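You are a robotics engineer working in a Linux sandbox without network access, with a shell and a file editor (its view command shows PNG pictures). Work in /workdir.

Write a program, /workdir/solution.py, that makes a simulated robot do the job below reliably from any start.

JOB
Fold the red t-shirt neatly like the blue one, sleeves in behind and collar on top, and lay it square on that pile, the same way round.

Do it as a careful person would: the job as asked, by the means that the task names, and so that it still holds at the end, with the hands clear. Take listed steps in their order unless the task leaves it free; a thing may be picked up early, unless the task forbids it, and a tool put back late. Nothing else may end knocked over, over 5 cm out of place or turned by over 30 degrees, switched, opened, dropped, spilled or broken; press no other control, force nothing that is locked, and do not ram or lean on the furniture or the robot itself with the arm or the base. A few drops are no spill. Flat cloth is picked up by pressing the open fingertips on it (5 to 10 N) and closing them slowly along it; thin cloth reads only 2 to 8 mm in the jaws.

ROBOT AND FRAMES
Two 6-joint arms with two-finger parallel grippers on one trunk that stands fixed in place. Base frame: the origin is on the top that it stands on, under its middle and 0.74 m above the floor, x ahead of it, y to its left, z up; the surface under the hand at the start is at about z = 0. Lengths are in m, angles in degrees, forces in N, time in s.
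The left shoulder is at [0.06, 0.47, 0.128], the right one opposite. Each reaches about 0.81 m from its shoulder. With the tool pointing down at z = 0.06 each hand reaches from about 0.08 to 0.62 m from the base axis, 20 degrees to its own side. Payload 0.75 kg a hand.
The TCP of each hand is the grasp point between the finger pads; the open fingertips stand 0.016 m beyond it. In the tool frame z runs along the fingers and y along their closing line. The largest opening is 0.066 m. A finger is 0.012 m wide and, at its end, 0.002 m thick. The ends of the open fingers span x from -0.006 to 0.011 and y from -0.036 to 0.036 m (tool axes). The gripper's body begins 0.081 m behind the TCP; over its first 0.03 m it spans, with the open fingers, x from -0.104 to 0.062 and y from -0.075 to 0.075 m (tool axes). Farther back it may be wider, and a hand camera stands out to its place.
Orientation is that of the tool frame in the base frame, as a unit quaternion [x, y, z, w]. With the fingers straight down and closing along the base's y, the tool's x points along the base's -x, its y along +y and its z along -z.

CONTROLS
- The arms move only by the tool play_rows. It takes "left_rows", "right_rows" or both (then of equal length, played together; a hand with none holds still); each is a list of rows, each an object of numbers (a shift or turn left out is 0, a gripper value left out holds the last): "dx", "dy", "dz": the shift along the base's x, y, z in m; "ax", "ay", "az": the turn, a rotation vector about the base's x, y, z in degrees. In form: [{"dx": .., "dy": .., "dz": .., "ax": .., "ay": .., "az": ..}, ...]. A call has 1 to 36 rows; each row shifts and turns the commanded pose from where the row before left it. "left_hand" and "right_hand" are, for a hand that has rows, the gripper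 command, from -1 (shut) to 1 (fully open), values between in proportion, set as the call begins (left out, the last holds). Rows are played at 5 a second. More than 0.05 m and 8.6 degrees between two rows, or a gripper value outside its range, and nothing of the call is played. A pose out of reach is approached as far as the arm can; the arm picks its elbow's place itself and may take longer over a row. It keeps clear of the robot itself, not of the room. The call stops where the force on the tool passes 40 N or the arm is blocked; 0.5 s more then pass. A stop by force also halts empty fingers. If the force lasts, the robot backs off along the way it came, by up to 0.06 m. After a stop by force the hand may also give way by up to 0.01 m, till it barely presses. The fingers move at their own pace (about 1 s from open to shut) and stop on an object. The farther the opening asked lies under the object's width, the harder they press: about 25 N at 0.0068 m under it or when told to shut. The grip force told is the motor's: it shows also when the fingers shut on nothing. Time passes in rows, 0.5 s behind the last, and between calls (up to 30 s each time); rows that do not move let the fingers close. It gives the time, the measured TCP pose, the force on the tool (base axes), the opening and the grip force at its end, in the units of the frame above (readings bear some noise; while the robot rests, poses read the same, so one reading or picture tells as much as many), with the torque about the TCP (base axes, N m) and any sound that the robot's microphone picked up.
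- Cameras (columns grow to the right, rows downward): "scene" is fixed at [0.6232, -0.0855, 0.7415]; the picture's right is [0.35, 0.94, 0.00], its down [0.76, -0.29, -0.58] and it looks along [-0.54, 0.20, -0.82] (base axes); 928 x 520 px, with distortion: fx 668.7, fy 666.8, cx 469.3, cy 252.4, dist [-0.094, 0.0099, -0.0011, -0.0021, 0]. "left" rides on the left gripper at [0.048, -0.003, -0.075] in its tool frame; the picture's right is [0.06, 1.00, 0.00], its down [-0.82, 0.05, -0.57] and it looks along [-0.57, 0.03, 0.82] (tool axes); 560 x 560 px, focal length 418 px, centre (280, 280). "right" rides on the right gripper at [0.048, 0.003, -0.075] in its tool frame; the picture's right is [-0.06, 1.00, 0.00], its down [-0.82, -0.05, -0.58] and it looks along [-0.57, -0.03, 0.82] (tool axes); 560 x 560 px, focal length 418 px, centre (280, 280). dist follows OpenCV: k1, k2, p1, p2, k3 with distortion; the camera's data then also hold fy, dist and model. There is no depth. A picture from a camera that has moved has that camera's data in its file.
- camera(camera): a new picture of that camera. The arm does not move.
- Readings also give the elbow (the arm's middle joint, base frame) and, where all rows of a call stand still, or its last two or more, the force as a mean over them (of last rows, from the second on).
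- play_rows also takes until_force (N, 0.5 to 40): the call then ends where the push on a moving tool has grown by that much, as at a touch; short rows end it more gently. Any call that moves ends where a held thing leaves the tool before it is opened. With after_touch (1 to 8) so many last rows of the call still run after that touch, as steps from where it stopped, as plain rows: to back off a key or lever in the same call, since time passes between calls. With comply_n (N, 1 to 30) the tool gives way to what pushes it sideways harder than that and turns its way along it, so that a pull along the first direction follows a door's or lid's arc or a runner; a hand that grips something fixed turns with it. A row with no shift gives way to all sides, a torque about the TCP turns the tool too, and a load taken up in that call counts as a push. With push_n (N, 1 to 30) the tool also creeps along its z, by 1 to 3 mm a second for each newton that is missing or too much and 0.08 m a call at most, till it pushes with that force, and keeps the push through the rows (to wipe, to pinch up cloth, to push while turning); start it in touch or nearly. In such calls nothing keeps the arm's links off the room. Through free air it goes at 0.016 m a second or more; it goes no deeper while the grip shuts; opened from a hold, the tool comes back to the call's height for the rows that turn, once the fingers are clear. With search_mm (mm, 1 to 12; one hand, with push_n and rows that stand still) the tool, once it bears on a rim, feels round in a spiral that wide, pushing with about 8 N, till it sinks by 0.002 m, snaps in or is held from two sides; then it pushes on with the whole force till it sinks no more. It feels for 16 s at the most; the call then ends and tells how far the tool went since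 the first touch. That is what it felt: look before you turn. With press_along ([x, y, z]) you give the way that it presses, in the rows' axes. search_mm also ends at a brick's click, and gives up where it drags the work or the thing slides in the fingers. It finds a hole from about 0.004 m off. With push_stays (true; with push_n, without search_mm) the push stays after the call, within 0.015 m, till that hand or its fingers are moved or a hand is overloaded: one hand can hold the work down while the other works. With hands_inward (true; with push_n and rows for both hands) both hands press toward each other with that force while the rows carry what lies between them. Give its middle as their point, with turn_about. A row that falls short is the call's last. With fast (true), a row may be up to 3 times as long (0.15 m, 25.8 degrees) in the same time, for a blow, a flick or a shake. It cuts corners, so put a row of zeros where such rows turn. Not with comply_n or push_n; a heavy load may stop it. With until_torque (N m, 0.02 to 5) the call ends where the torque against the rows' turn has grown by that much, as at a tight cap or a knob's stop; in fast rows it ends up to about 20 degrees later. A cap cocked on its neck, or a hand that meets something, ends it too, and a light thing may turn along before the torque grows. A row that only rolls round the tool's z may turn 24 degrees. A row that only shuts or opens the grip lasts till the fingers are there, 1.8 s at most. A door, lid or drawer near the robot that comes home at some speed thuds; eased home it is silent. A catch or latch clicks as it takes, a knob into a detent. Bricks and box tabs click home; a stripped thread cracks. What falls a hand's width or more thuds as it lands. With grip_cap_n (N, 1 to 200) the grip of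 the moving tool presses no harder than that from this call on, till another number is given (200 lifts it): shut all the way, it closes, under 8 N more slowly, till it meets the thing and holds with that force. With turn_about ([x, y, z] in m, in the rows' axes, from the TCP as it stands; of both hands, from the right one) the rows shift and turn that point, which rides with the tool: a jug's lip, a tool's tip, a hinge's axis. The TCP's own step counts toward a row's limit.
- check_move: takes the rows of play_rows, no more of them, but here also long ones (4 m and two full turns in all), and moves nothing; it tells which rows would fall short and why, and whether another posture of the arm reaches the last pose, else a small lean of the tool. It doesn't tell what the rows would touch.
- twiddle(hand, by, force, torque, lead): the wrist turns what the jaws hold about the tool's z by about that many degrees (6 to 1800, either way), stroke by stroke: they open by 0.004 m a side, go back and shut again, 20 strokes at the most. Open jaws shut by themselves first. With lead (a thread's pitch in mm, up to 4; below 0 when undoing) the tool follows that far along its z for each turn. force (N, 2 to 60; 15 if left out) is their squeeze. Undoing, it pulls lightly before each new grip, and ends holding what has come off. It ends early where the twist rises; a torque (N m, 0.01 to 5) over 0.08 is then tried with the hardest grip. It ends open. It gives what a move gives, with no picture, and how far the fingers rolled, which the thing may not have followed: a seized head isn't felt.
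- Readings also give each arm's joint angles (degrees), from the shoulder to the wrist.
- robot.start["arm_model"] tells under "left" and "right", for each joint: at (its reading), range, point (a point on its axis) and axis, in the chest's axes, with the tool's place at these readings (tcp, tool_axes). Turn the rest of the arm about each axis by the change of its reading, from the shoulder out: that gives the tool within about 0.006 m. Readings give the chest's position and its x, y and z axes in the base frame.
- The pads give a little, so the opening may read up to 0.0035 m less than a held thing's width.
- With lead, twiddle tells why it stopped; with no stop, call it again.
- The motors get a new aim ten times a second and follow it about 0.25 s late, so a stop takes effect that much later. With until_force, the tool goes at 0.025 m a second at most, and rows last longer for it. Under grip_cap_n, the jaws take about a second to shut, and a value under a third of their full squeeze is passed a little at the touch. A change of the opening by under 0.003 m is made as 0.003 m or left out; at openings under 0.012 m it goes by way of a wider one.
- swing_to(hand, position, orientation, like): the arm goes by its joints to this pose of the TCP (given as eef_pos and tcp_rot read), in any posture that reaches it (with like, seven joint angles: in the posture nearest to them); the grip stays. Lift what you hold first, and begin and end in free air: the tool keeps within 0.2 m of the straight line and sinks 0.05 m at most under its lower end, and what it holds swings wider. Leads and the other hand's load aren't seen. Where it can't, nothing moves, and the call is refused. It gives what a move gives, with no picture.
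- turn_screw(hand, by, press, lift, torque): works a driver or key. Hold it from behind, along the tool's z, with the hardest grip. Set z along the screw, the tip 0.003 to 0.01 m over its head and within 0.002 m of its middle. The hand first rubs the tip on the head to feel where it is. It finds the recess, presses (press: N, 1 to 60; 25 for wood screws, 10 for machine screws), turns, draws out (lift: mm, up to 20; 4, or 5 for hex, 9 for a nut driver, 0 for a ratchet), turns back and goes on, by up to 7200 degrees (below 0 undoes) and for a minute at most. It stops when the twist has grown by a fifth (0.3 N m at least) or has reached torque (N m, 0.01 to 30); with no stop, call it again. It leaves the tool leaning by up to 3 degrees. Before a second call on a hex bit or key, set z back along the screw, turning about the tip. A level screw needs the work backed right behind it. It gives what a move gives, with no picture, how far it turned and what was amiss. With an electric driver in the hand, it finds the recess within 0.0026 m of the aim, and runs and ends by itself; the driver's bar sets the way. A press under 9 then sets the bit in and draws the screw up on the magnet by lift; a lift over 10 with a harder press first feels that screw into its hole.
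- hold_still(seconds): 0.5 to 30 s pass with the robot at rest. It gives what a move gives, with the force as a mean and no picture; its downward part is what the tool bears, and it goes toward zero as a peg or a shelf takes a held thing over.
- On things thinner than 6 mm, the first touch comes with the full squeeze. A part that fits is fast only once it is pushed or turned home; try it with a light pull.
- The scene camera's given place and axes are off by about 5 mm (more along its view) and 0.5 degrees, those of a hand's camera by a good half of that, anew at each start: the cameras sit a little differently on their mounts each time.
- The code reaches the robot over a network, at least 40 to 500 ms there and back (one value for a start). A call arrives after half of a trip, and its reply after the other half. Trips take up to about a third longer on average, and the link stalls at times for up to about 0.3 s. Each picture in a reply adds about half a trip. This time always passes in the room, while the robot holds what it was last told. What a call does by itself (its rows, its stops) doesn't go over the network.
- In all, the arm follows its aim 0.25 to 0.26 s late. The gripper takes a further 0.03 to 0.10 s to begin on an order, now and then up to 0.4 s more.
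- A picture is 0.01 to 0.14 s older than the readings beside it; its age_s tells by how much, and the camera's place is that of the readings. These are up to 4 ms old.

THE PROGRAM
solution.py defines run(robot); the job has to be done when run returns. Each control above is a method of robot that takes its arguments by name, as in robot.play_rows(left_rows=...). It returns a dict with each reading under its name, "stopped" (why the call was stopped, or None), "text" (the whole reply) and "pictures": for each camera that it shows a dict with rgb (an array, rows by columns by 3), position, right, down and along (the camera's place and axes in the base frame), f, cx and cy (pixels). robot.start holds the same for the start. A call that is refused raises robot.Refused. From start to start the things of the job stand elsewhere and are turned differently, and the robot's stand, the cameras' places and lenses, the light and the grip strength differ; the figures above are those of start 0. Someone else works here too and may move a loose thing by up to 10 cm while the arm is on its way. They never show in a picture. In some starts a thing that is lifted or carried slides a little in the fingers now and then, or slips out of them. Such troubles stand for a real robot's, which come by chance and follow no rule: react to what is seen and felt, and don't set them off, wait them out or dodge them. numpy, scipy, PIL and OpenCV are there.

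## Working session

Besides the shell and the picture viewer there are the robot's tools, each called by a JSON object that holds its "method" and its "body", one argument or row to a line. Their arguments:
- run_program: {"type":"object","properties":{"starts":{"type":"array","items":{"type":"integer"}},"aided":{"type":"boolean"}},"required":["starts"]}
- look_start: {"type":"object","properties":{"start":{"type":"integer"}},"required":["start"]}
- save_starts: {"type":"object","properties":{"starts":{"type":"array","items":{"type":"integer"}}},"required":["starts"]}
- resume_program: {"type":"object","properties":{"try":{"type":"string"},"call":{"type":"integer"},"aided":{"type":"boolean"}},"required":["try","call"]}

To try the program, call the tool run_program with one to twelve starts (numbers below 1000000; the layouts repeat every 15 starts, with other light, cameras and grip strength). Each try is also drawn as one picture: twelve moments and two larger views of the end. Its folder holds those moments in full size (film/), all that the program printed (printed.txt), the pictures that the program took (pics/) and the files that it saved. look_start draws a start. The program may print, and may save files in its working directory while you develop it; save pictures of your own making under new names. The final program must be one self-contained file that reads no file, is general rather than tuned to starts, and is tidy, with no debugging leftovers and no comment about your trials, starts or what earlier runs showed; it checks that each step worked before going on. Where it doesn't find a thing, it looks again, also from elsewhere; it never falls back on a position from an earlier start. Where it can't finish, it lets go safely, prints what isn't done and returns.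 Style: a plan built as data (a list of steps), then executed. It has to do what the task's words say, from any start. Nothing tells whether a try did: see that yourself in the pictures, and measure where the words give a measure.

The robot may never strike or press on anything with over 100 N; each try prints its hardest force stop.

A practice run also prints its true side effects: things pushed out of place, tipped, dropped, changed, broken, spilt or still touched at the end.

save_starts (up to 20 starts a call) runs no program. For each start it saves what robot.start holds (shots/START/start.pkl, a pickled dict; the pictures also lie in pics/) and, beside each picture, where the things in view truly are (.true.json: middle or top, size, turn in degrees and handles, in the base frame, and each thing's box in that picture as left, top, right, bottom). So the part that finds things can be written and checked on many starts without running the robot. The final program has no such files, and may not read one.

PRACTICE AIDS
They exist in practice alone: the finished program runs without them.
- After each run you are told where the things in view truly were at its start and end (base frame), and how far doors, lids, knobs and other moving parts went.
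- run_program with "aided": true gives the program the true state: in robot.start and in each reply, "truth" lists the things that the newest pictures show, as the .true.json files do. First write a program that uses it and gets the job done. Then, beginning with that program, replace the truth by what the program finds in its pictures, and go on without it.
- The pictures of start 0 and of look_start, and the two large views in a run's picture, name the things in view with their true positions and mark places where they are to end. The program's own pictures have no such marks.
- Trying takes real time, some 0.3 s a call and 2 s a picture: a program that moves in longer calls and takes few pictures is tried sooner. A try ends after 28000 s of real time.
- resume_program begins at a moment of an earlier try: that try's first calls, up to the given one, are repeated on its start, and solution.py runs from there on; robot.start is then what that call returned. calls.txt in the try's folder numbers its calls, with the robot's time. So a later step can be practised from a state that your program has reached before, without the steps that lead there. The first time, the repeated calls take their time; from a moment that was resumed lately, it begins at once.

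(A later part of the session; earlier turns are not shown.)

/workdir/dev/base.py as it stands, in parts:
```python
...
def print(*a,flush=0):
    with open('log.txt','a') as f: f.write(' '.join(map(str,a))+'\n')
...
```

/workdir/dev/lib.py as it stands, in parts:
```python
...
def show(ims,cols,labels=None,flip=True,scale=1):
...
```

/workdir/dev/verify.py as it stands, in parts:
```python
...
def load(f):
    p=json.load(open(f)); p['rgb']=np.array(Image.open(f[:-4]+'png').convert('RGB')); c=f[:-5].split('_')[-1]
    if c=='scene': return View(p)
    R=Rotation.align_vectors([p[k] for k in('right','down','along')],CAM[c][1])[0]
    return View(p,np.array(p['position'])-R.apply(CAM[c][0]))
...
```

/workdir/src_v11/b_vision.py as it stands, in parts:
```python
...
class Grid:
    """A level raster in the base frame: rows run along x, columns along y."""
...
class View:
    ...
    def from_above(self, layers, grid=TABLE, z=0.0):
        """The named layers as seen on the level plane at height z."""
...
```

{"method": "run_program", "body": {
  "starts": [135,136,137,138,139,140,141,142,144,146,148,149]
}}

```text
start 135: the program ran to its end; ended at 474 s after 221 calls; force stops 0; side effects: none; picture: runs/031_start135/film.png
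truly, at the start (base frame, m): red merino t-shirt middle [0.375, 0.013, 0.023], its own corners (two of the hem, then the upper outer ends) [[0.284, 0.019, 0.002], [0.335, -0.057, 0.015], [0.403, -0.087, 0.011], [0.37, 0.12, 0.001]], the middle of its top edge [0.468, -0.05, 0.015], 24% lying open; yellow heddle shaft middle [0.352, 0.408, 0.047], turned -90.0 degrees; white raddle middle [0.387, 0.408, 0.047], turned -90.0 degrees; purple warp beam middle [0.289, 0.408, 0.016], turned -90.0 degrees; folded blue t-shirt middle [0.385, -0.384, 0.03], turned -89.0 degrees; blue heddle shaft middle [0.422, 0.408, 0.047], turned -90.0 degrees; bare cloth beam middle [0.225, 0.408, 0.016], turned -90.0 degrees; folded yellow t-shirt middle [0.391, -0.378, 0.01], turned -91.0 degrees; red heddle shaft middle [0.457, 0.408, 0.047], turned -90.0 degrees; green heddle shaft middle [0.492, 0.408, 0.047], turned -90.0 degrees; black reed middle [0.527, 0.408, 0.047], turned -90.0 degrees
truly, at the end (base frame, m): red merino t-shirt middle [0.38, -0.386, 0.052], its own corners (two of the hem, then the upper outer ends) [[0.464, -0.36, 0.047], [0.465, -0.418, 0.05], [0.368, -0.399, 0.052], [0.421, -0.406, 0.046]], the middle of its top edge [0.483, -0.385, 0.046], 30% lying open; yellow heddle shaft middle [0.352, 0.408, 0.047], turned -90.0 degrees; white raddle middle [0.387, 0.408, 0.047], turned -90.0 degrees; folded yellow t-shirt middle [0.381, -0.382, 0.01], turned -91.0 degrees; blue heddle shaft middle [0.422, 0.408, 0.047], turned -90.0 degrees; red heddle shaft middle [0.457, 0.408, 0.047], turned -90.0 degrees; purple warp beam middle [0.289, 0.408, 0.016], turned -90.0 degrees; green heddle shaft middle [0.492, 0.408, 0.047], turned -90.0 degrees; bare cloth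 beam middle [0.225, 0.408, 0.016], turned -90.0 degrees; black reed middle [0.527, 0.408, 0.047], turned -90.0 degrees; purple spool middle [0.24, -0.565, 0.011], turned -90.0 degrees
truly, parts that move: mailer left lid wing turns from 90 (shut) to 0 (open) degrees: 0 at the start, 0 to 0 on the way, 0 at the end; mailer left back ear turns from 90 (shut) to 0 (open) degrees: 0 at the start, 0 to 0 on the way, 0 at the end; mailer lid flap turns from 90 (shut) to 0 (open) degrees: 0 at the start, 0 to 0 on the way, 0 at the end; mailer left side turns from 90 (shut) to 0 (open) degrees: 0 at the start, 0 to 0 on the way, 0 at the end; mailer left front ear turns from 90 (shut) to 0 (open) degrees: -0 at the start, -0 to -0 on the way, -0 at the end; mailer lid turns from 90 (shut) to 0 (open) degrees: -0 at the start, -0 to -0 on the way, -0 at the end; mailer back wall turns from 90 (shut) to 0 (open) degrees: -0 at the start, -0 to -0 on the way, -0 at the end

start 136: the program ran to its end; ended at 388 s after 214 calls; force stops 0; side effects: none; picture: runs/031_start136/film.png
truly, at the start (base frame, m): red merino t-shirt middle [0.355, -0.129, 0.023], its own corners (two of the hem, then the upper outer ends) [[0.269, -0.161, 0.002], [0.347, -0.209, 0.015], [0.422, -0.209, 0.011], [0.306, -0.033, 0.001]], the middle of its top edge [0.466, -0.148, 0.015], 24% lying open; folded blue t-shirt middle [0.335, -0.534, 0.03], turned -89.0 degrees; folded yellow t-shirt middle [0.341, -0.529, 0.01], turned -91.0 degrees; red heddle shaft middle [0.408, 0.258, 0.047], turned -90.0 degrees; blue heddle shaft middle [0.373, 0.258, 0.047], turned -90.0 degrees; green heddle shaft middle [0.443, 0.258, 0.047], turned -90.0 degrees; white raddle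 middle [0.338, 0.258, 0.047], turned -90.0 degrees; black reed middle [0.478, 0.258, 0.047], turned -90.0 degrees; yellow heddle shaft middle [0.303, 0.258, 0.047], turned -90.0 degrees; purple warp beam middle [0.239, 0.258, 0.016], turned -90.0 degrees; bare cloth beam middle [0.175, 0.258, 0.016], turned -90.0 degrees; purple spool middle [0.19, -0.715, 0.011], turned -90.0 degrees; blue spool middle [0.19, -0.79, 0.011], turned -90.0 degrees
truly, at the end (base frame, m): red merino t-shirt middle [0.336, -0.53, 0.052], its own corners (two of the hem, then the upper outer ends) [[0.414, -0.506, 0.047], [0.41, -0.56, 0.052], [0.373, -0.516, 0.05], [0.362, -0.576, 0.062]], the middle of its top edge [0.43, -0.531, 0.044], 28% lying open; white raddle middle [0.338, 0.258, 0.047], turned -90.0 degrees; yellow heddle shaft middle [0.303, 0.258, 0.047], turned -90.0 degrees; blue heddle shaft middle [0.373, 0.258, 0.047], turned -90.0 degrees; red heddle shaft middle [0.408, 0.258, 0.047], turned -90.0 degrees; green heddle shaft middle [0.443, 0.258, 0.047], turned -90.0 degrees; black reed middle [0.478, 0.258, 0.047], turned -90.0 degrees; purple warp beam middle [0.239, 0.258, 0.016], turned -90.0 degrees; bare cloth beam middle [0.175, 0.258, 0.016], turned -90.0 degrees; folded blue t-shirt middle [0.338, -0.532, 0.03], turned -92.0 degrees; folded yellow t-shirt middle [0.336, -0.528, 0.01], turned -92.0 degrees
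truly, parts that move: mailer left lid wing turns from 90 (shut) to 0 (open) degrees: 0 at the start, 0 to 0 on the way, 0 at the end; mailer left back ear turns from 90 (shut) to 0 (open) degrees: 0 at the start, 0 to 0 on the way, 0 at the end; mailer left side turns from 90 (shut) to 0 (open) degrees: 0 at the start, 0 to 0 on the way, 0 at the end; mailer lid flap turns from 90 (shut) to 0 (open) degrees: 0 at the start, 0 to 0 on the way, 0 at the end; mailer lid turns from 90 (shut) to 0 (open) degrees: -0 at the start, -0 to -0 on the way, -0 at the end

start 137: the program ran to its end; ended at 473 s after 230 calls; force stops 0; side effects: none; picture: runs/031_start137/film.png
truly, at the start (base frame, m): red merino t-shirt middle [0.387, -0.181, 0.023], its own corners (two of the hem, then the upper outer ends) [[0.306, -0.222, 0.002], [0.388, -0.261, 0.015], [0.462, -0.252, 0.011], [0.328, -0.091, 0.001]], the middle of its top edge [0.499, -0.187, 0.015], 24% lying open; yellow heddle shaft middle [0.353, 0.258, 0.047], turned -90.0 degrees; purple warp beam middle [0.289, 0.258, 0.016], turned -90.0 degrees; white raddle middle [0.388, 0.258, 0.047], turned -90.0 degrees; bare cloth beam middle [0.225, 0.258, 0.016], turned -90.0 degrees; blue heddle shaft middle [0.423, 0.258, 0.047], turned -90.0 degrees; red heddle shaft middle [0.458, 0.258, 0.047], turned -90.0 degrees; green heddle shaft middle [0.493, 0.258, 0.047], turned -90.0 degrees; folded blue t-shirt middle [0.385, -0.534, 0.03], turned -89.0 degrees; black reed middle [0.528, 0.258, 0.047], turned -90.0 degrees; folded yellow t-shirt middle [0.391, -0.529, 0.01], turned -91.0 degrees
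truly, at the end (base frame, m): red merino t-shirt middle [0.382, -0.532, 0.053], its own corners (two of the hem, then the upper outer ends) [[0.475, -0.488, 0.047], [0.472, -0.572, 0.061], [0.369, -0.533, 0.045], [0.425, -0.565, 0.056]], the middle of its top edge [0.477, -0.551, 0.055], 28% lying open; yellow heddle shaft middle [0.353, 0.258, 0.047], turned -90.0 degrees; white raddle middle [0.388, 0.258, 0.047], turned -90.0 degrees; blue heddle shaft middle [0.423, 0.258, 0.047], turned -90.0 degrees; red heddle shaft middle [0.458, 0.258, 0.047], turned -90.0 degrees; purple warp beam middle [0.289, 0.258, 0.016], turned -90.0 degrees; green heddle shaft middle [0.493, 0.258, 0.047], turned -90.0 degrees; bare cloth beam middle [0.225, 0.258, 0.016], turned -90.0 degrees; black reed middle [0.528, 0.258, 0.047], turned -90.0 degrees; folded blue t-shirt middle [0.387, -0.535, 0.03], turned -94.0 degrees; folded yellow t-shirt middle [0.383, -0.53, 0.01], turned -92.0 degrees
truly, parts that move: mailer left lid wing turns from 90 (shut) to 0 (open) degrees: 0 at the start, 0 to 0 on the way, 0 at the end; mailer left back ear turns from 90 (shut) to 0 (open) degrees: 0 at the start, 0 to 0 on the way, 0 at the end; mailer lid flap turns from 90 (shut) to 0 (open) degrees: 0 at the start, 0 to 0 on the way, 0 at the end; mailer left side turns from 90 (shut) to 0 (open) degrees: 0 at the start, 0 to 0 on the way, 0 at the end; mailer lid turns from 90 (shut) to 0 (open) degrees: -0 at the start, -0 to -0 on the way, -0 at the end

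start 138: the program ran to its end; ended at 428 s after 232 calls; force stops 0; side effects: none; picture: runs/031_start138/film.png
truly, at the start (base frame, m): red merino t-shirt middle [0.357, -0.228, 0.023], its own corners (two of the hem, then the upper outer ends) [[0.269, -0.251, 0.002], [0.341, -0.307, 0.015], [0.415, -0.315, 0.011], [0.319, -0.128, 0.001]], the middle of its top edge [0.465, -0.259, 0.015], 24% lying open; white raddle middle [0.387, 0.208, 0.047], turned -90.0 degrees; blue heddle shaft middle [0.422, 0.208, 0.047], turned -90.0 degrees; yellow heddle shaft middle [0.352, 0.208, 0.047], turned -90.0 degrees; red heddle shaft middle [0.457, 0.208, 0.047], turned -90.0 degrees; green heddle shaft middle [0.492, 0.208, 0.047], turned -90.0 degrees; black reed middle [0.527, 0.208, 0.047], turned -90.0 degrees; purple warp beam middle [0.289, 0.208, 0.016], turned -90.0 degrees; bare cloth beam middle [0.225, 0.208, 0.016], turned -90.0 degrees; folded blue t-shirt middle [0.385, -0.584, 0.03], turned -89.0 degrees; folded yellow t-shirt middle [0.391, -0.578, 0.01], turned -91.0 degrees
truly, at the end (base frame, m): red merino t-shirt middle [0.391, -0.579, 0.053], its own corners (two of the hem, then the upper outer ends) [[0.484, -0.552, 0.047], [0.477, -0.605, 0.057], [0.394, -0.551, 0.047], [0.424, -0.619, 0.066]], the middle of its top edge [0.484, -0.585, 0.052], 28% lying open; yellow heddle shaft middle [0.352, 0.208, 0.047], turned -90.0 degrees; white raddle middle [0.387, 0.208, 0.047], turned -90.0 degrees; blue heddle shaft middle [0.422, 0.208, 0.047], turned -90.0 degrees; red heddle shaft middle [0.457, 0.208, 0.047], turned -90.0 degrees; purple warp beam middle [0.289, 0.208, 0.016], turned -90.0 degrees;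 green heddle shaft middle [0.492, 0.208, 0.047], turned -90.0 degrees; bare cloth beam middle [0.225, 0.208, 0.016], turned -90.0 degrees; black reed middle [0.527, 0.208, 0.047], turned -90.0 degrees; folded blue t-shirt middle [0.394, -0.579, 0.03], turned -90.0 degrees; folded yellow t-shirt middle [0.392, -0.576, 0.01], turned -91.0 degrees
truly, parts that move: mailer left lid wing turns from 90 (shut) to 0 (open) degrees: 0 at the start, 0 to 0 on the way, 0 at the end; mailer left back ear turns from 90 (shut) to 0 (open) degrees: 0 at the start, 0 to 0 on the way, 0 at the end; mailer left side turns from 90 (shut) to 0 (open) degrees: 0 at the start, 0 to 0 on the way, 0 at the end; mailer lid flap turns from 90 (shut) to 0 (open) degrees: 0 at the start, 0 to 0 on the way, 0 at the end; mailer lid turns from 90 (shut) to 0 (open) degrees: -0 at the start, -0 to -0 on the way, -0 at the end

start 139: the program ran to its end; ended at 1475 s after 859 calls; force stops 2, the hardest at 40 N; side effects: none; picture: runs/031_start139/film.png
truly, at the start (base frame, m): red merino t-shirt middle [0.413, -0.039, 0.023], its own corners (two of the hem, then the upper outer ends) [[0.322, -0.027, 0.002], [0.368, -0.106, 0.015], [0.435, -0.141, 0.011], [0.414, 0.069, 0.001]], the middle of its top edge [0.502, -0.107, 0.015], 24% lying open; folded blue t-shirt middle [0.385, -0.434, 0.03], turned -89.0 degrees; folded yellow t-shirt middle [0.391, -0.429, 0.01], turned -91.0 degrees; yellow heddle shaft middle [0.353, 0.358, 0.047], turned -90.0 degrees; white raddle middle [0.388, 0.358, 0.047], turned -90.0 degrees; purple warp beam middle [0.289, 0.358, 0.016], turned -90.0 degrees; bare cloth beam middle [0.225, 0.358, 0.016], turned -90.0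 degrees; blue heddle shaft middle [0.423, 0.358, 0.047], turned -90.0 degrees; red heddle shaft middle [0.458, 0.358, 0.047], turned -90.0 degrees; green heddle shaft middle [0.493, 0.358, 0.047], turned -90.0 degrees
truly, at the end (base frame, m): red merino t-shirt middle [0.399, -0.429, 0.053], its own corners (two of the hem, then the upper outer ends) [[0.478, -0.4, 0.05], [0.473, -0.459, 0.051], [0.416, -0.408, 0.046], [0.436, -0.466, 0.06]], the middle of its top edge [0.494, -0.426, 0.046], 28% lying open; yellow heddle shaft middle [0.353, 0.358, 0.047], turned -90.0 degrees; white raddle middle [0.388, 0.358, 0.047], turned -90.0 degrees; blue heddle shaft middle [0.423, 0.358, 0.047], turned -90.0 degrees; folded blue t-shirt middle [0.394, -0.428, 0.03], turned -91.0 degrees; red heddle shaft middle [0.458, 0.358, 0.047], turned -90.0 degrees; purple warp beam middle [0.289, 0.358, 0.016], turned -90.0 degrees; folded yellow t-shirt middle [0.392, -0.427, 0.01], turned -91.0 degrees; green heddle shaft middle [0.493, 0.358, 0.047], turned -90.0 degrees; bare cloth beam middle [0.225, 0.358, 0.016], turned -90.0 degrees; black reed middle [0.528, 0.358, 0.047], turned -90.0 degrees
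truly, parts that move: mailer left lid wing turns from 90 (shut) to 0 (open) degrees: 0 at the start, 0 to 0 on the way, 0 at the end; mailer left back ear turns from 90 (shut) to 0 (open) degrees: 0 at the start, 0 to 0 on the way, 0 at the end; mailer lid flap turns from 90 (shut) to 0 (open) degrees: 0 at the start, 0 to 0 on the way, 0 at the end; mailer left side turns from 90 (shut) to 0 (open) degrees: 0 at the start, 0 to 0 on the way, 0 at the end; mailer lid turns from 90 (shut) to 0 (open) degrees: -0 at the start, -0 to -0 on the way, -0 at the end; mailer left front ear turns from 90 (shut) to 0 (open) degrees: -0 at the start, -0 to -0 on the way, -0 at the end; mailer back wall turns from 90 (shut) to 0 (open) degrees: -0 at the start, -0 to -0 on the way, -0 at the end

start 140: the program ran to its end; ended at 438 s after 240 calls; force stops 0; side effects: none; picture: runs/031_start140/film.png
truly, at the start (base frame, m): red merino t-shirt middle [0.342, -0.239, 0.023], its own corners (two of the hem, then the upper outer ends) [[0.253, -0.26, 0.002], [0.324, -0.318, 0.015], [0.398, -0.327, 0.011], [0.306, -0.138, 0.001]], the middle of its top edge [0.45, -0.272, 0.015], 24% lying open; folded blue t-shirt middle [0.385, -0.584, 0.03], turned -89.0 degrees; folded yellow t-shirt middle [0.391, -0.578, 0.01], turned -91.0 degrees; white raddle middle [0.387, 0.208, 0.047], turned -90.0 degrees; blue heddle shaft middle [0.422, 0.208, 0.047], turned -90.0 degrees; yellow heddle shaft middle [0.352, 0.208, 0.047], turned -90.0 degrees; red heddle shaft middle [0.457, 0.208, 0.047], turned -90.0 degrees; green heddle shaft middle [0.492, 0.208, 0.047], turned -90.0 degrees; black reed middle [0.527, 0.208, 0.047], turned -90.0 degrees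; purple warp beam middle [0.289, 0.208, 0.016], turned -90.0 degrees; bare cloth beam middle [0.225, 0.208, 0.016], turned -90.0 degrees
truly, at the end (base frame, m): red merino t-shirt middle [0.371, -0.58, 0.053], its own corners (two of the hem, then the upper outer ends) [[0.444, -0.572, 0.048], [0.441, -0.603, 0.05], [0.396, -0.583, 0.056], [0.415, -0.621, 0.058]], the middle of its top edge [0.473, -0.583, 0.042], 26% lying open; yellow heddle shaft middle [0.352, 0.208, 0.047], turned -90.0 degrees; white raddle middle [0.387, 0.208, 0.047], turned -90.0 degrees; blue heddle shaft middle [0.422, 0.208, 0.047], turned -90.0 degrees; red heddle shaft middle [0.457, 0.208, 0.047], turned -90.0 degrees; purple warp beam middle [0.289, 0.208, 0.016], turned -90.0 degrees; green heddle shaft middle [0.492, 0.208, 0.047], turned -90.0 degrees; bare cloth beam middle [0.225, 0.208, 0.016], turned -90.0 degrees; black reed middle [0.527, 0.208, 0.047], turned -90.0 degrees; folded blue t-shirt middle [0.376, -0.58, 0.03], turned -93.0 degrees; folded yellow t-shirt middle [0.374, -0.577, 0.01], turned -93.0 degrees
truly, parts that move: mailer left lid wing turns from 90 (shut) to 0 (open) degrees: 0 at the start, 0 to 0 on the way, 0 at the end; mailer left back ear turns from 90 (shut) to 0 (open) degrees: 0 at the start, 0 to 0 on the way, 0 at the end; mailer left side turns from 90 (shut) to 0 (open) degrees: 0 at the start, 0 to 0 on the way, 0 at the end; mailer lid flap turns from 90 (shut) to 0 (open) degrees: 0 at the start, 0 to 0 on the way, 0 at the end; mailer lid turns from 90 (shut) to 0 (open) degrees: -0 at the start, -0 to -0 on the way, -0 at the end

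start 141: the program ran to its end; ended at 376 s after 211 calls; force stops 0; side effects: none; picture: runs/031_start141/film.png
truly, at the start (base frame, m): red merino t-shirt middle [0.381, 0.16, 0.023], its own corners (two of the hem, then the upper outer ends) [[0.296, 0.126, 0.002], [0.375, 0.079, 0.015], [0.45, 0.082, 0.011], [0.33, 0.254, 0.001]], the middle of its top edge [0.492, 0.144, 0.015], 24% lying open; folded blue t-shirt middle [0.385, -0.284, 0.03], turned -89.0 degrees; folded yellow t-shirt middle [0.391, -0.279, 0.01], turned -91.0 degrees; yellow heddle shaft middle [0.353, 0.508, 0.047], turned -90.0 degrees; white raddle middle [0.388, 0.508, 0.047], turned -90.0 degrees; blue heddle shaft middle [0.423, 0.508, 0.047], turned -90.0 degrees; purple warp beam middle [0.289, 0.508, 0.016], turned -90.0 degrees; bare cloth beam middle [0.225, 0.508, 0.016], turned -90.0 degrees; red heddle shaft middle [0.458, 0.508, 0.047], turned -90.0 degrees; green heddle shaft middle [0.493, 0.508, 0.047], turned -90.0 degrees; black reed middle [0.528, 0.508, 0.047], turned -90.0 degrees
truly, at the end (base frame, m): red merino t-shirt middle [0.387, -0.282, 0.053], its own corners (two of the hem, then the upper outer ends) [[0.458, -0.273, 0.05], [0.458, -0.318, 0.054], [0.415, -0.233, 0.056], [0.429, -0.275, 0.048]], the middle of its top edge [0.489, -0.297, 0.041], 28% lying open; folded blue t-shirt middle [0.391, -0.283, 0.03], turned -92.0 degrees; folded yellow t-shirt middle [0.388, -0.28, 0.01], turned -93.0 degrees; purple spool middle [0.24, -0.465, 0.011], turned -90.0 degrees; yellow heddle shaft middle [0.353, 0.508, 0.047], turned -90.0 degrees; white raddle middle [0.388, 0.508, 0.047], turned -90.0 degrees; blue heddle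 shaft middle [0.423, 0.508, 0.047], turned -90.0 degrees; red heddle shaft middle [0.458, 0.508, 0.047], turned -90.0 degrees; purple warp beam middle [0.289, 0.508, 0.016], turned -90.0 degrees; green heddle shaft middle [0.493, 0.508, 0.047], turned -90.0 degrees; blue spool middle [0.24, -0.54, 0.011], turned -90.0 degrees; bare cloth beam middle [0.225, 0.508, 0.016], turned -90.0 degrees; black reed middle [0.528, 0.508, 0.047], turned -90.0 degrees
truly, parts that move: mailer left lid wing turns from 90 (shut) to 0 (open) degrees: 0 at the start, 0 to 0 on the way, 0 at the end; mailer left back ear turns from 90 (shut) to 0 (open) degrees: 0 at the start, 0 to 0 on the way, 0 at the end; mailer lid flap turns from 90 (shut) to 0 (open) degrees: 0 at the start, 0 to 0 on the way, 0 at the end; mailer left side turns from 90 (shut) to 0 (open) degrees: 0 at the start, 0 to 0 on the way, 0 at the end; mailer left front ear turns from 90 (shut) to 0 (open) degrees: -0 at the start, -0 to -0 on the way, -0 at the end; mailer lid turns from 90 (shut) to 0 (open) degrees: -0 at the start, -0 to -0 on the way, -0 at the end; mailer back wall turns from 90 (shut) to 0 (open) degrees: -0 at the start, -0 to -0 on the way, -0 at the end

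start 142: the program ran to its end; ended at 450 s after 231 calls; force stops 0; side effects: none; picture: runs/031_start142/film.png
truly, at the start (base frame, m): red merino t-shirt middle [0.387, -0.257, 0.023], its own corners (two of the hem, then the upper outer ends) [[0.296, -0.259, 0.002], [0.354, -0.33, 0.015], [0.425, -0.354, 0.011], [0.373, -0.15, 0.001]], the middle of its top edge [0.486, -0.311, 0.015], 24% lying open; folded blue t-shirt middle [0.385, -0.584, 0.03], turned -89.0 degrees; white raddle middle [0.387, 0.208, 0.047], turned -90.0 degrees; blue heddle shaft middle [0.422, 0.208, 0.047], turned -90.0 degrees; yellow heddle shaft middle [0.352, 0.208, 0.047], turned -90.0 degrees; red heddle shaft middle [0.457, 0.208, 0.047], turned -90.0 degrees; green heddle shaft middle [0.492, 0.208, 0.047], turned -90.0 degrees; folded yellow t-shirt middle [0.391, -0.578, 0.01], turned -91.0 degrees; black reed middle [0.527, 0.208, 0.047], turned -90.0 degrees; purple warp beam middle [0.289, 0.208, 0.016], turned -90.0 degrees; bare cloth beam middle [0.225, 0.208, 0.016], turned -90.0 degrees
truly, at the end (base frame, m): red merino t-shirt middle [0.39, -0.583, 0.052], its own corners (two of the hem, then the upper outer ends) [[0.48, -0.548, 0.046], [0.466, -0.601, 0.056], [0.416, -0.551, 0.048], [0.41, -0.636, 0.054]], the middle of its top edge [0.489, -0.581, 0.047], 27% lying open; yellow heddle shaft middle [0.352, 0.208, 0.047], turned -90.0 degrees; white raddle middle [0.387, 0.208, 0.047], turned -90.0 degrees; blue heddle shaft middle [0.422, 0.208, 0.047], turned -90.0 degrees; red heddle shaft middle [0.457, 0.208, 0.047], turned -90.0 degrees; purple warp beam middle [0.289, 0.208, 0.016], turned -90.0 degrees; green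 heddle shaft middle [0.492, 0.208, 0.047], turned -90.0 degrees; bare cloth beam middle [0.225, 0.208, 0.016], turned -90.0 degrees; black reed middle [0.527, 0.208, 0.047], turned -90.0 degrees; folded blue t-shirt middle [0.393, -0.582, 0.03], turned -90.0 degrees; folded yellow t-shirt middle [0.393, -0.58, 0.01], turned -90.0 degrees
truly, parts that move: mailer left lid wing turns from 90 (shut) to 0 (open) degrees: 0 at the start, 0 to 0 on the way, 0 at the end; mailer left back ear turns from 90 (shut) to 0 (open) degrees: 0 at the start, 0 to 0 on the way, 0 at the end; mailer left side turns from 90 (shut) to 0 (open) degrees: 0 at the start, 0 to 0 on the way, 0 at the end; mailer lid flap turns from 90 (shut) to 0 (open) degrees: 0 at the start, 0 to 0 on the way, 0 at the end; mailer lid turns from 90 (shut) to 0 (open) degrees: -0 at the start, -0 to -0 on the way, -0 at the end

start 144: the program ran to its end; ended at 1159 s after 633 calls; force stops 0; side effects: none; picture: runs/031_start144/film.png
truly, at the start (base frame, m): red merino t-shirt middle [0.337, -0.166, 0.023], its own corners (two of the hem, then the upper outer ends) [[0.26, -0.213, 0.002], [0.345, -0.246, 0.015], [0.418, -0.232, 0.011], [0.272, -0.081, 0.001]], the middle of its top edge [0.45, -0.164, 0.015], 24% lying open; folded blue t-shirt middle [0.335, -0.534, 0.03], turned -89.0 degrees; folded yellow t-shirt middle [0.341, -0.529, 0.01], turned -91.0 degrees; red heddle shaft middle [0.408, 0.258, 0.047], turned -90.0 degrees; blue heddle shaft middle [0.373, 0.258, 0.047], turned -90.0 degrees; green heddle shaft middle [0.443, 0.258, 0.047], turned -90.0 degrees; white raddle middle [0.338, 0.258, 0.047], turned -90.0 degrees; black reed middle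 [0.478, 0.258, 0.047], turned -90.0 degrees; yellow heddle shaft middle [0.303, 0.258, 0.047], turned -90.0 degrees; purple warp beam middle [0.239, 0.258, 0.016], turned -90.0 degrees; bare cloth beam middle [0.175, 0.258, 0.016], turned -90.0 degrees
truly, at the end (base frame, m): red merino t-shirt middle [0.332, -0.53, 0.053], its own corners (two of the hem, then the upper outer ends) [[0.403, -0.524, 0.05], [0.413, -0.552, 0.057], [0.36, -0.484, 0.057], [0.363, -0.532, 0.046]], the middle of its top edge [0.43, -0.54, 0.05], 27% lying open; white raddle middle [0.338, 0.258, 0.047], turned -90.0 degrees; yellow heddle shaft middle [0.303, 0.258, 0.047], turned -90.0 degrees; blue heddle shaft middle [0.373, 0.258, 0.047], turned -90.0 degrees; red heddle shaft middle [0.408, 0.258, 0.047], turned -90.0 degrees; green heddle shaft middle [0.443, 0.258, 0.047], turned -90.0 degrees; black reed middle [0.478, 0.258, 0.047], turned -90.0 degrees; purple warp beam middle [0.238, 0.26, 0.016], turned -91.0 degrees; bare cloth beam middle [0.175, 0.258, 0.016], turned -90.0 degrees; folded blue t-shirt middle [0.34, -0.531, 0.03], turned -92.0 degrees; folded yellow t-shirt middle [0.337, -0.53, 0.01], turned -92.0 degrees
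truly, parts that move: mailer left lid wing turns from 90 (shut) to 0 (open) degrees: 0 at the start, 0 to 0 on the way, 0 at the end; mailer left back ear turns from 90 (shut) to 0 (open) degrees: 0 at the start, 0 to 0 on the way, 0 at the end; mailer left side turns from 90 (shut) to 0 (open) degrees: 0 at the start, 0 to 0 on the way, 0 at the end; mailer lid flap turns from 90 (shut) to 0 (open) degrees: 0 at the start, 0 to 0 on the way, 0 at the end; mailer lid turns from 90 (shut) to 0 (open) degrees: -0 at the start, -0 to -0 on the way, -0 at the end

start 146: the program ran to its end; ended at 379 s after 217 calls; force stops 0; side effects: none; picture: runs/031_start146/film.png
truly, at the start (base frame, m): red merino t-shirt middle [0.356, 0.22, 0.023], its own corners (two of the hem, then the upper outer ends) [[0.265, 0.213, 0.002], [0.326, 0.145, 0.015], [0.398, 0.124, 0.011], [0.336, 0.325, 0.001]], the middle of its top edge [0.457, 0.171, 0.015], 24% lying open; mailer left lid wing middle [0.339, -0.536, 0.002], turned to 0.0 degrees (shut 90.0, open 0.0); blue spool middle [0.24, -0.44, 0.011], turned -90.0 degrees; mailer lid flap middle [0.416, -0.64, 0.002], turned to 0.0 degrees (shut 90.0, open 0.0); mailer lid middle [0.337, -0.64, 0.002], turned to -0.0 degrees (shut 90.0, open 0.0); purple spool middle [0.24, -0.365, 0.011], turned -90.0 degrees; yellow heddle shaft middle [0.353, 0.608, 0.047], turned -90.0 degrees; white raddle middle [0.388, 0.608, 0.047], turned -90.0 degrees; leaflet middle [0.589, -0.64, 0.133], turned -90.0 degrees; blue heddle shaft middle [0.423, 0.608, 0.047], turned -90.0 degrees; purple warp beam middle [0.289, 0.608, 0.016], turned -90.0 degrees; red heddle shaft middle [0.458, 0.608, 0.047],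 turned -90.0 degrees; bare cloth beam middle [0.225, 0.608, 0.016], turned -90.0 degrees; green heddle shaft middle [0.493, 0.608, 0.047], turned -90.0 degrees; black reed middle [0.528, 0.608, 0.047], turned -90.0 degrees; folded blue t-shirt middle [0.385, -0.184, 0.03], turned -89.0 degrees
truly, at the end (base frame, m): red merino t-shirt middle [0.381, -0.182, 0.052], its own corners (two of the hem, then the upper outer ends) [[0.464, -0.153, 0.049], [0.456, -0.228, 0.047], [0.433, -0.173, 0.046], [0.343, -0.164, 0.048]], the middle of its top edge [0.481, -0.158, 0.046], 29% lying open; folded blue t-shirt middle [0.39, -0.186, 0.03], turned -89.0 degrees; purple spool middle [0.24, -0.365, 0.011], turned -90.0 degrees; folded yellow t-shirt middle [0.387, -0.182, 0.01], turned -91.0 degrees; blue spool middle [0.24, -0.44, 0.011], turned -90.0 degrees; mailer left lid wing middle [0.339, -0.536, 0.002], turned to 0.0 degrees (shut 90.0, open 0.0); mailer left back ear middle [0.252, -0.526, 0.002], turned to 0.0 degrees (shut 90.0, open 0.0); mailer left side middle [0.163, -0.526, 0.002], turned to 0.0 degrees (shut 90.0, open 0.0)
truly, parts that move: mailer left lid wing turns from 90 (shut) to 0 (open) degrees: 0 at the start, 0 to 0 on the way, 0 at the end; mailer lid flap turns from 90 (shut) to 0 (open) degrees: 0 at the start, 0 to 0 on the way, 0 at the end; mailer lid turns from 90 (shut) to 0 (open) degrees: -0 at the start, -0 to -0 on the way, -0 at the end; mailer left back ear turns from 90 (shut) to 0 (open) degrees: 0 at the start, 0 to 0 on the way, 0 at the end; mailer left side turns from 90 (shut) to 0 (open) degrees: 0 at the start, 0 to 0 on the way, 0 at the end; mailer back wall turns from 90 (shut) to 0 (open) degrees: -0 at the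 start, -0 to -0 on the way, -0 at the end; mailer front wall turns from 90 (shut) to 0 (open) degrees: -0 at the start, -0 to -0 on the way, -0 at the end; mailer right lid wing turns from 90 (shut) to 0 (open) degrees: 0 at the start, 0 to 0 on the way, 0 at the end

start 148: the program ran to its end; ended at 422 s after 241 calls; force stops 0; side effects: none; picture: runs/031_start148/film.png
truly, at the start (base frame, m): red merino t-shirt middle [0.369, -0.148, 0.023], its own corners (two of the hem, then the upper outer ends) [[0.28, -0.131, 0.002], [0.321, -0.213, 0.015], [0.385, -0.251, 0.011], [0.378, -0.041, 0.001]], the middle of its top edge [0.454, -0.222, 0.015], 24% lying open; yellow heddle shaft middle [0.352, 0.308, 0.047], turned -90.0 degrees; white raddle middle [0.387, 0.308, 0.047], turned -90.0 degrees; blue heddle shaft middle [0.422, 0.308, 0.047], turned -90.0 degrees; purple warp beam middle [0.289, 0.308, 0.016], turned -90.0 degrees; green heddle shaft middle [0.492, 0.308, 0.047], turned -90.0 degrees; folded blue t-shirt middle [0.385, -0.484, 0.03], turned -89.0 degrees; bare cloth beam middle [0.225, 0.308, 0.016], turned -90.0 degrees; folded yellow t-shirt middle [0.391, -0.478, 0.01], turned -91.0 degrees; black reed middle [0.527, 0.308, 0.047], turned -90.0 degrees
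truly, at the end (base frame, m): red merino t-shirt middle [0.387, -0.482, 0.053], its own corners (two of the hem, then the upper outer ends) [[0.48, -0.469, 0.048], [0.471, -0.522, 0.052], [0.376, -0.488, 0.045], [0.424, -0.512, 0.056]], the middle of its top edge [0.48, -0.48, 0.048], 28% lying open; purple warp beam middle [0.289, 0.308, 0.016], turned -90.0 degrees; bare cloth beam middle [0.225, 0.308, 0.016], turned -90.0 degrees; folded blue t-shirt middle [0.394, -0.484, 0.03], turned -89.0 degrees; folded yellow t-shirt middle [0.392, -0.481, 0.01], turned -90.0 degrees
truly, parts that move: mailer left lid wing turns from 90 (shut) to 0 (open) degrees: 0 at the start, 0 to 0 on the way, 0 at the end; mailer left back ear turns from 90 (shut) to 0 (open) degrees: 0 at the start, 0 to 0 on the way, 0 at the end; mailer lid flap turns from 90 (shut) to 0 (open) degrees: 0 at the start, 0 to 0 on the way, 0 at the end; mailer left side turns from 90 (shut) to 0 (open) degrees: 0 at the start, 0 to 0 on the way, 0 at the end; mailer lid turns from 90 (shut) to 0 (open) degrees: -0 at the start, -0 to -0 on the way, -0 at the end; mailer back wall turns from 90 (shut) to 0 (open) degrees: -0 at the start, -0 to -0 on the way, -0 at the end; mailer left front ear turns from 90 (shut) to 0 (open) degrees: -0 at the start, -0 to -0 on the way, -0 at the end

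start 149: the program ran to its end; ended at 440 s after 247 calls; force stops 0; side effects: none; picture: runs/031_start149/film.png
truly, at the start (base frame, m): red merino t-shirt middle [0.296, -0.079, 0.023], its own corners (two of the hem, then the upper outer ends) [[0.207, -0.061, 0.002], [0.247, -0.143, 0.015], [0.311, -0.182, 0.011], [0.305, 0.028, 0.001]], the middle of its top edge [0.381, -0.153, 0.015], 24% lying open; folded blue t-shirt middle [0.385, -0.484, 0.03], turned -89.0 degrees; folded yellow t-shirt middle [0.391, -0.479, 0.01], turned -91.0 degrees; yellow heddle shaft middle [0.353, 0.308, 0.047], turned -90.0 degrees; white raddle middle [0.388, 0.308, 0.047], turned -90.0 degrees; blue heddle shaft middle [0.423, 0.308, 0.047], turned -90.0 degrees; red heddle shaft middle [0.458, 0.308, 0.047], turned -90.0 degrees; purple warp beam middle [0.289, 0.308, 0.016], turned -90.0 degrees; green heddle shaft middle [0.493, 0.308, 0.047], turned -90.0 degrees; bare cloth beam middle [0.225, 0.308, 0.016], turned -90.0 degrees; black reed middle [0.528, 0.308, 0.047], turned -90.0 degrees
truly, at the end (base frame, m): red merino t-shirt middle [0.384, -0.473, 0.053], its own corners (two of the hem, then the upper outer ends) [[0.467, -0.446, 0.047], [0.471, -0.486, 0.05], [0.342, -0.481, 0.045], [0.432, -0.504, 0.05]], the middle of its top edge [0.484, -0.482, 0.045], 27% lying open; folded blue t-shirt middle [0.387, -0.48, 0.03], turned -92.0 degrees; folded yellow t-shirt middle [0.385, -0.473, 0.01], turned -90.0 degrees
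truly, parts that move: mailer left lid wing turns from 90 (shut) to 0 (open) degrees: 0 at the start, 0 to 0 on the way, 0 at the end; mailer left back ear turns from 90 (shut) to 0 (open) degrees: 0 at the start, 0 to 0 on the way, 0 at the end; mailer left side turns from 90 (shut) to 0 (open) degrees: 0 at the start, 0 to 0 on the way, 0 at the end; mailer lid flap turns from 90 (shut) to 0 (open) degrees: 0 at the start, 0 to 0 on the way, 0 at the end; mailer lid turns from 90 (shut) to 0 (open) degrees: -0 at the start, -0 to -0 on the way, -0 at the end
```

```bash
cd /workdir/dev && cat ../runs/031_start*/printed.txt; python3 verify.py 31 "{135:(.384,-.386,-90),136:(.338,-.532,-92),137:(.387,-.535,-94),138:(.394,-.579,-90),139:(.394,-.428,-91),140:(.376,-.58,-93),141:(.391,-.283,-92),142:(.393,-.582,-90),144:(.34,-.531,-92),146:(.39,-.186,-89),148:(.394,-.484,-89),149:(.387,-.48,-92)}"
```

```text
135 size 201x198 edges(far,near,left,right) [ 3 -6  9 11] turn 2.4 collar   8 (0.82) out 4 fill 0.88 [159, 225, 241]
136 size 198x182 edges(far,near,left,right) [ 4 -4 -2  3] turn -2.2 collar   9 (0.73) out 5 fill 0.89 [162, 127, 154]
137 size 195x190 edges(far,near,left,right) [-1 -4 18 -5] turn 2.2 collar -12 (0.74) out 8 fill 0.88 [205, 195]
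138 size 190x176 edges(far,near,left,right) [  1 -10  -2  -2] turn 0.0 collar  -9 (0.69) out 1 fill 0.94 [168, 159]
139 size 196x178 edges(far,near,left,right) [ 11 -11  -3   0] turn -1.1 collar   4 (0.75) out 2 fill 0.91 [217, 147, 194]
140 size 207x169 edges(far,near,left,right) [10 -1 -3 -8] turn 0.5 collar   3 (0.77) out 4 fill 0.88 [205, 198]
141 size 200x176 edges(far,near,left,right) [ 4 -4 -5  2] turn -0.6 collar  -5 (0.68) out 4 fill 0.89 [146, 239, 175]
142 size 195x173 edges(far,near,left,right) [-2 -3 -3 -5] turn 0.3 collar   7 (0.78) out 2 fill 0.93 [198, 184]
144 size 198x176 edges(far,near,left,right) [ 0 -2 -7  1] turn 0.7 collar -10 (0.88) out 4 fill 0.91 [212, 207]
146 size 196x188 edges(far,near,left,right) [-1 -2  5  2] turn 0.5 collar  20 (0.68) out 3 fill 0.90 [216, 279, 297]
148 size 192x187 edges(far,near,left,right) [-5 -2  3  5] turn 0.9 collar   5 (0.76) out 3 fill 0.93 [96, 82]
149 size 196x184 edges(far,near,left,right) [ 3 -9 10 -3] turn 2.0 collar  -5 (0.80) out 7 fill 0.87 [223, 214]
```

View /workdir/pics/m.png

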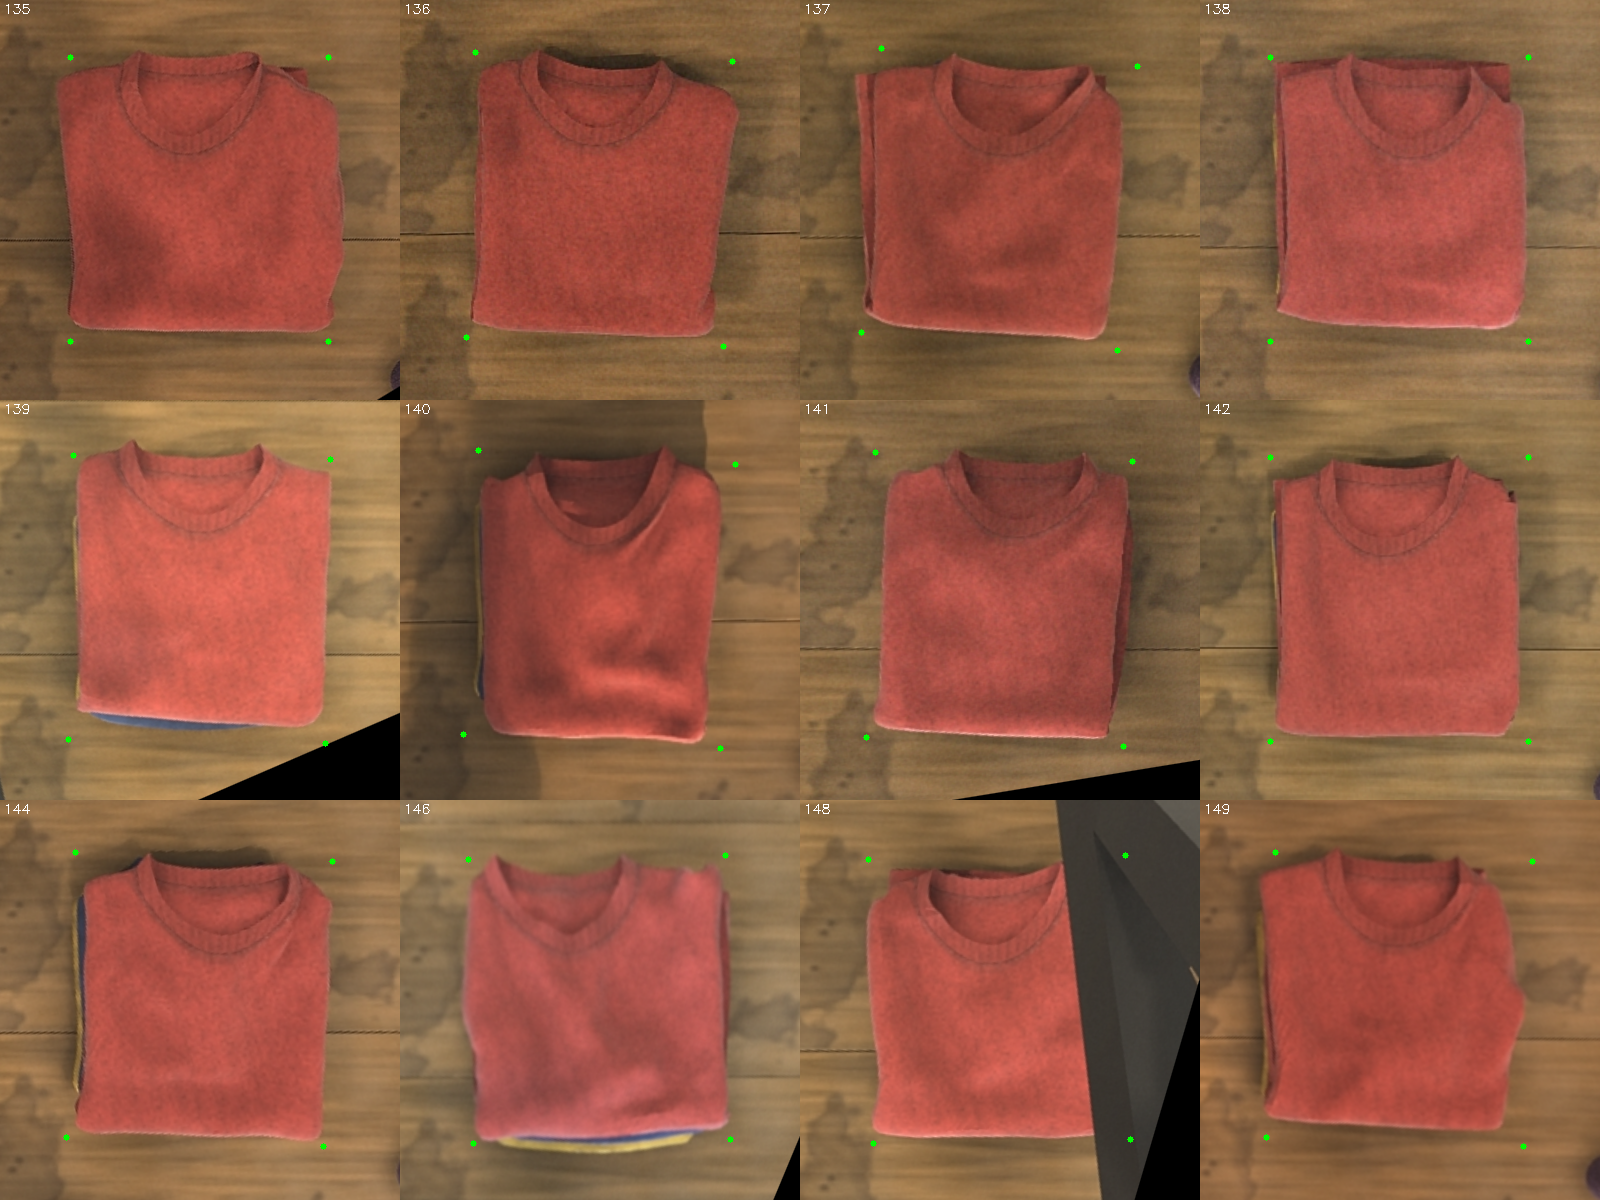

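```bash
cd /workdir/runs && ls 031_start139 031_start139/pics | head -30; head -20 031_start139/calls.txt | cut -c1-220; grep -inE "stop|left the|block|refus" 031_start*/calls.txt | cut -c1-260 | head -40
```

```text
031_start139:
calls.txt
film
film.png
pics
printed.txt
solution.py

031_start139/pics:
000_left.json
000_left.png
000_right.json
000_right.png
000_scene.json
000_scene.png
002_left.json
002_left.png
003_right.json
003_right.png
004_scene.json
004_scene.png
008_right.json
008_right.png
012_left.json
012_left.png
013_right.json
013_right.png
026_left.json
026_left.png
027_right.json
1 3.0 s play_rows
2 3.1 s camera
3 3.2 s camera
4 3.3 s camera
5 7.8 s play_rows
6 10.3 s play_rows
7 10.4 s camera
8 16.6 s play_rows
9 17.7 s play_rows
10 17.8 s camera
11 17.9 s camera
12 19.1 s play_rows
13 20.3 s play_rows
14 21.5 s play_rows
15 27.0 s play_rows
16 30.6 s play_rows
17 33.7 s play_rows
18 34.9 s play_rows
19 36.1 s play_rows
20 40.2 s play_rows
```

```bash
cd /workdir/dev && cat > hist.py <<'EOF'
from verify import *
D=sys.argv[1]; fs=[f for f in sorted(glob.glob(D+'/pics/*.json')) if json.load(open(f))['position'][2]>.4 and '/000_' not in f and 'scene' not in f]
num=lambda f:int(f.split('/')[-1].split('_')[0])
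ims=[];lab=[]
for f,g in zip(fs,fs[1:]):
    if 'left' in f and 'right' in g and num(g)==num(f)+1:
        best=None
        G=Grid((.1,-.36),(.65,.19),.55/192)
        W=[load(f),load(g)]; v=max(W,key=lambda v:v.from_above(('red',),G,.008)[0].sum())
        ims.append(v.from_above(('rgb',),G,.008)[0]*1.2); lab.append(str(num(f)))
print(len(ims)); show(ims,10,lab)
EOF
python3 hist.py ../runs/031_start139
```

```text
46
```

View /workdir/pics/m.png

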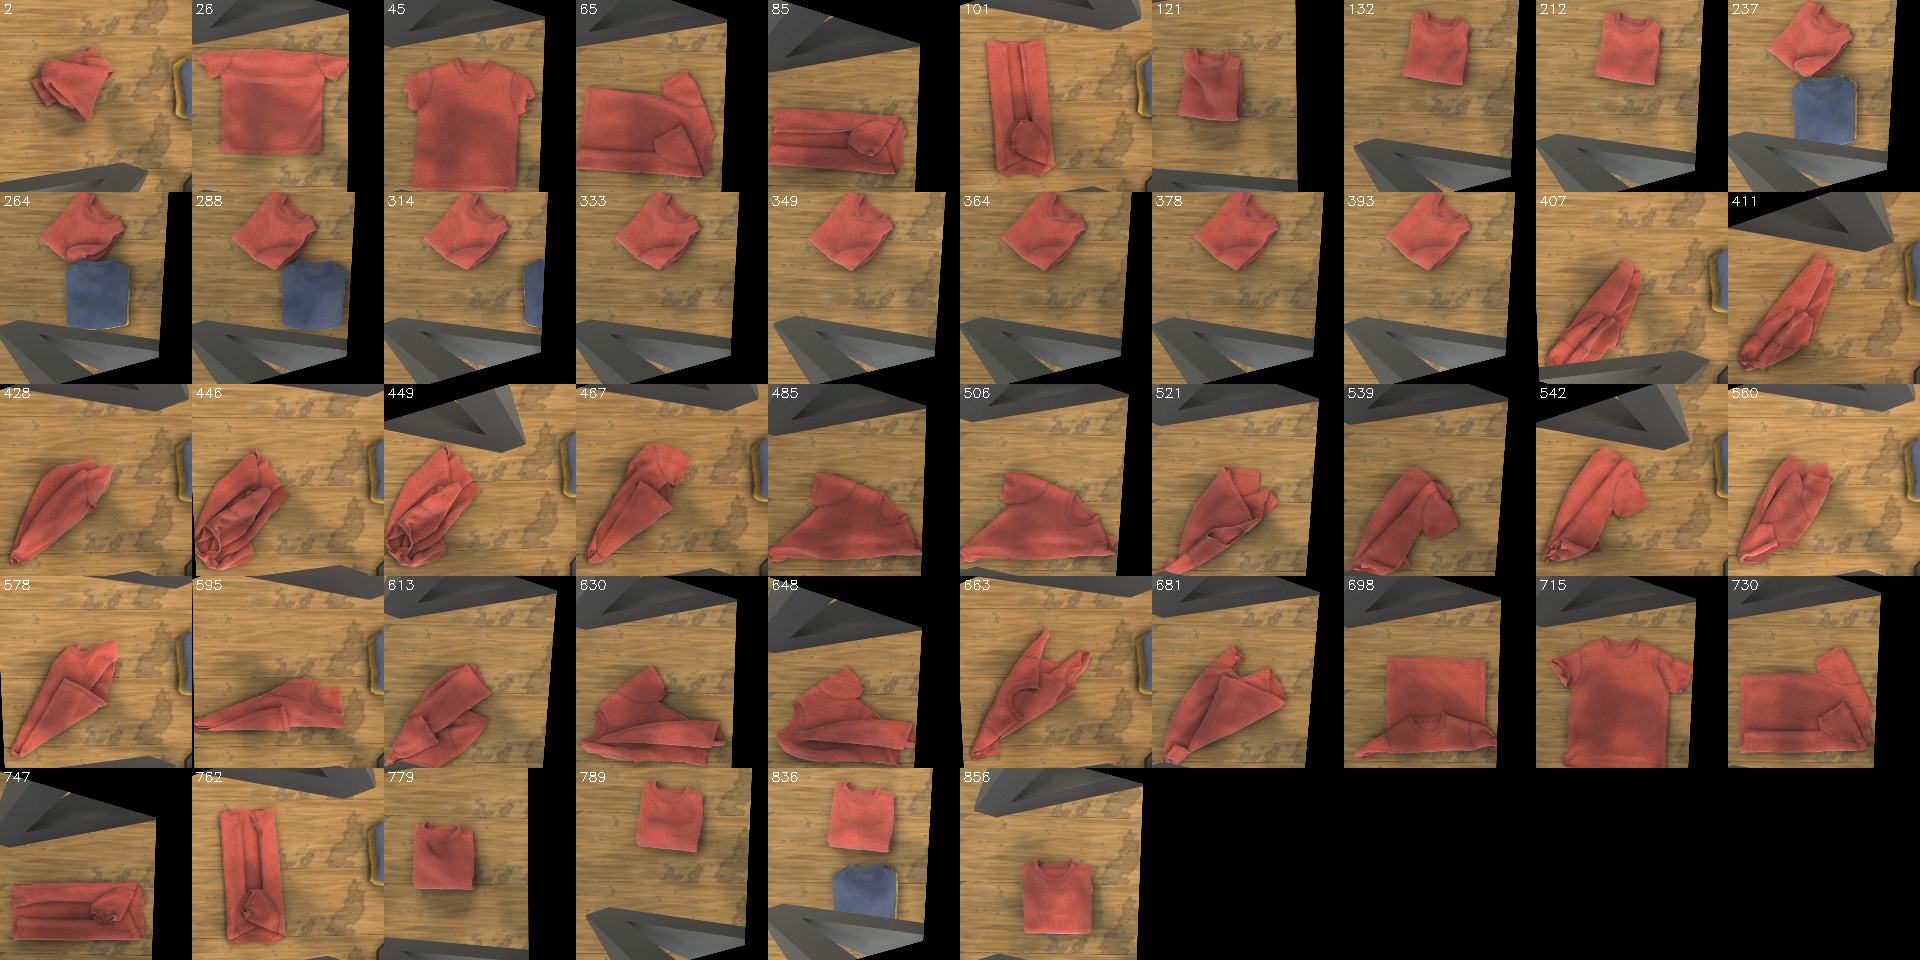

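```bash
cd /workdir/dev && sed -n 208,238p ../runs/031_start139/calls.txt | tr '\n' ';'; echo; python3 hist.py ../runs/031_start144
```

```text
208 369.8 s camera;209 374.8 s play_rows;210 376.2 s play_rows;211 378.8 s play_rows;212 379.6 s play_rows;213 381.1 s play_rows;214 382.6 s play_rows;215 383.6 s play_rows;216 384.7 s play_rows;217 387.9 s play_rows;218 388.0 s camera;219 393.7 s play_rows;220 393.7 s camera;221 399.7 s play_rows;222 399.7 s camera;223 401.0 s play_rows;224 401.7 s play_rows;225 404.5 s play_rows;226 404.6 s camera;227 404.7 s camera;228 408.7 s play_rows;229 413.6 s play_rows;230 413.7 s camera;231 419.6 s play_rows;232 419.6 s camera;233 423.3 s play_rows;234 425.7 s play_rows;235 426.8 s play_rows;236 429.6 s play_rows;237 430.4 s play_rows;238 431.9 s play_rows;
39
```

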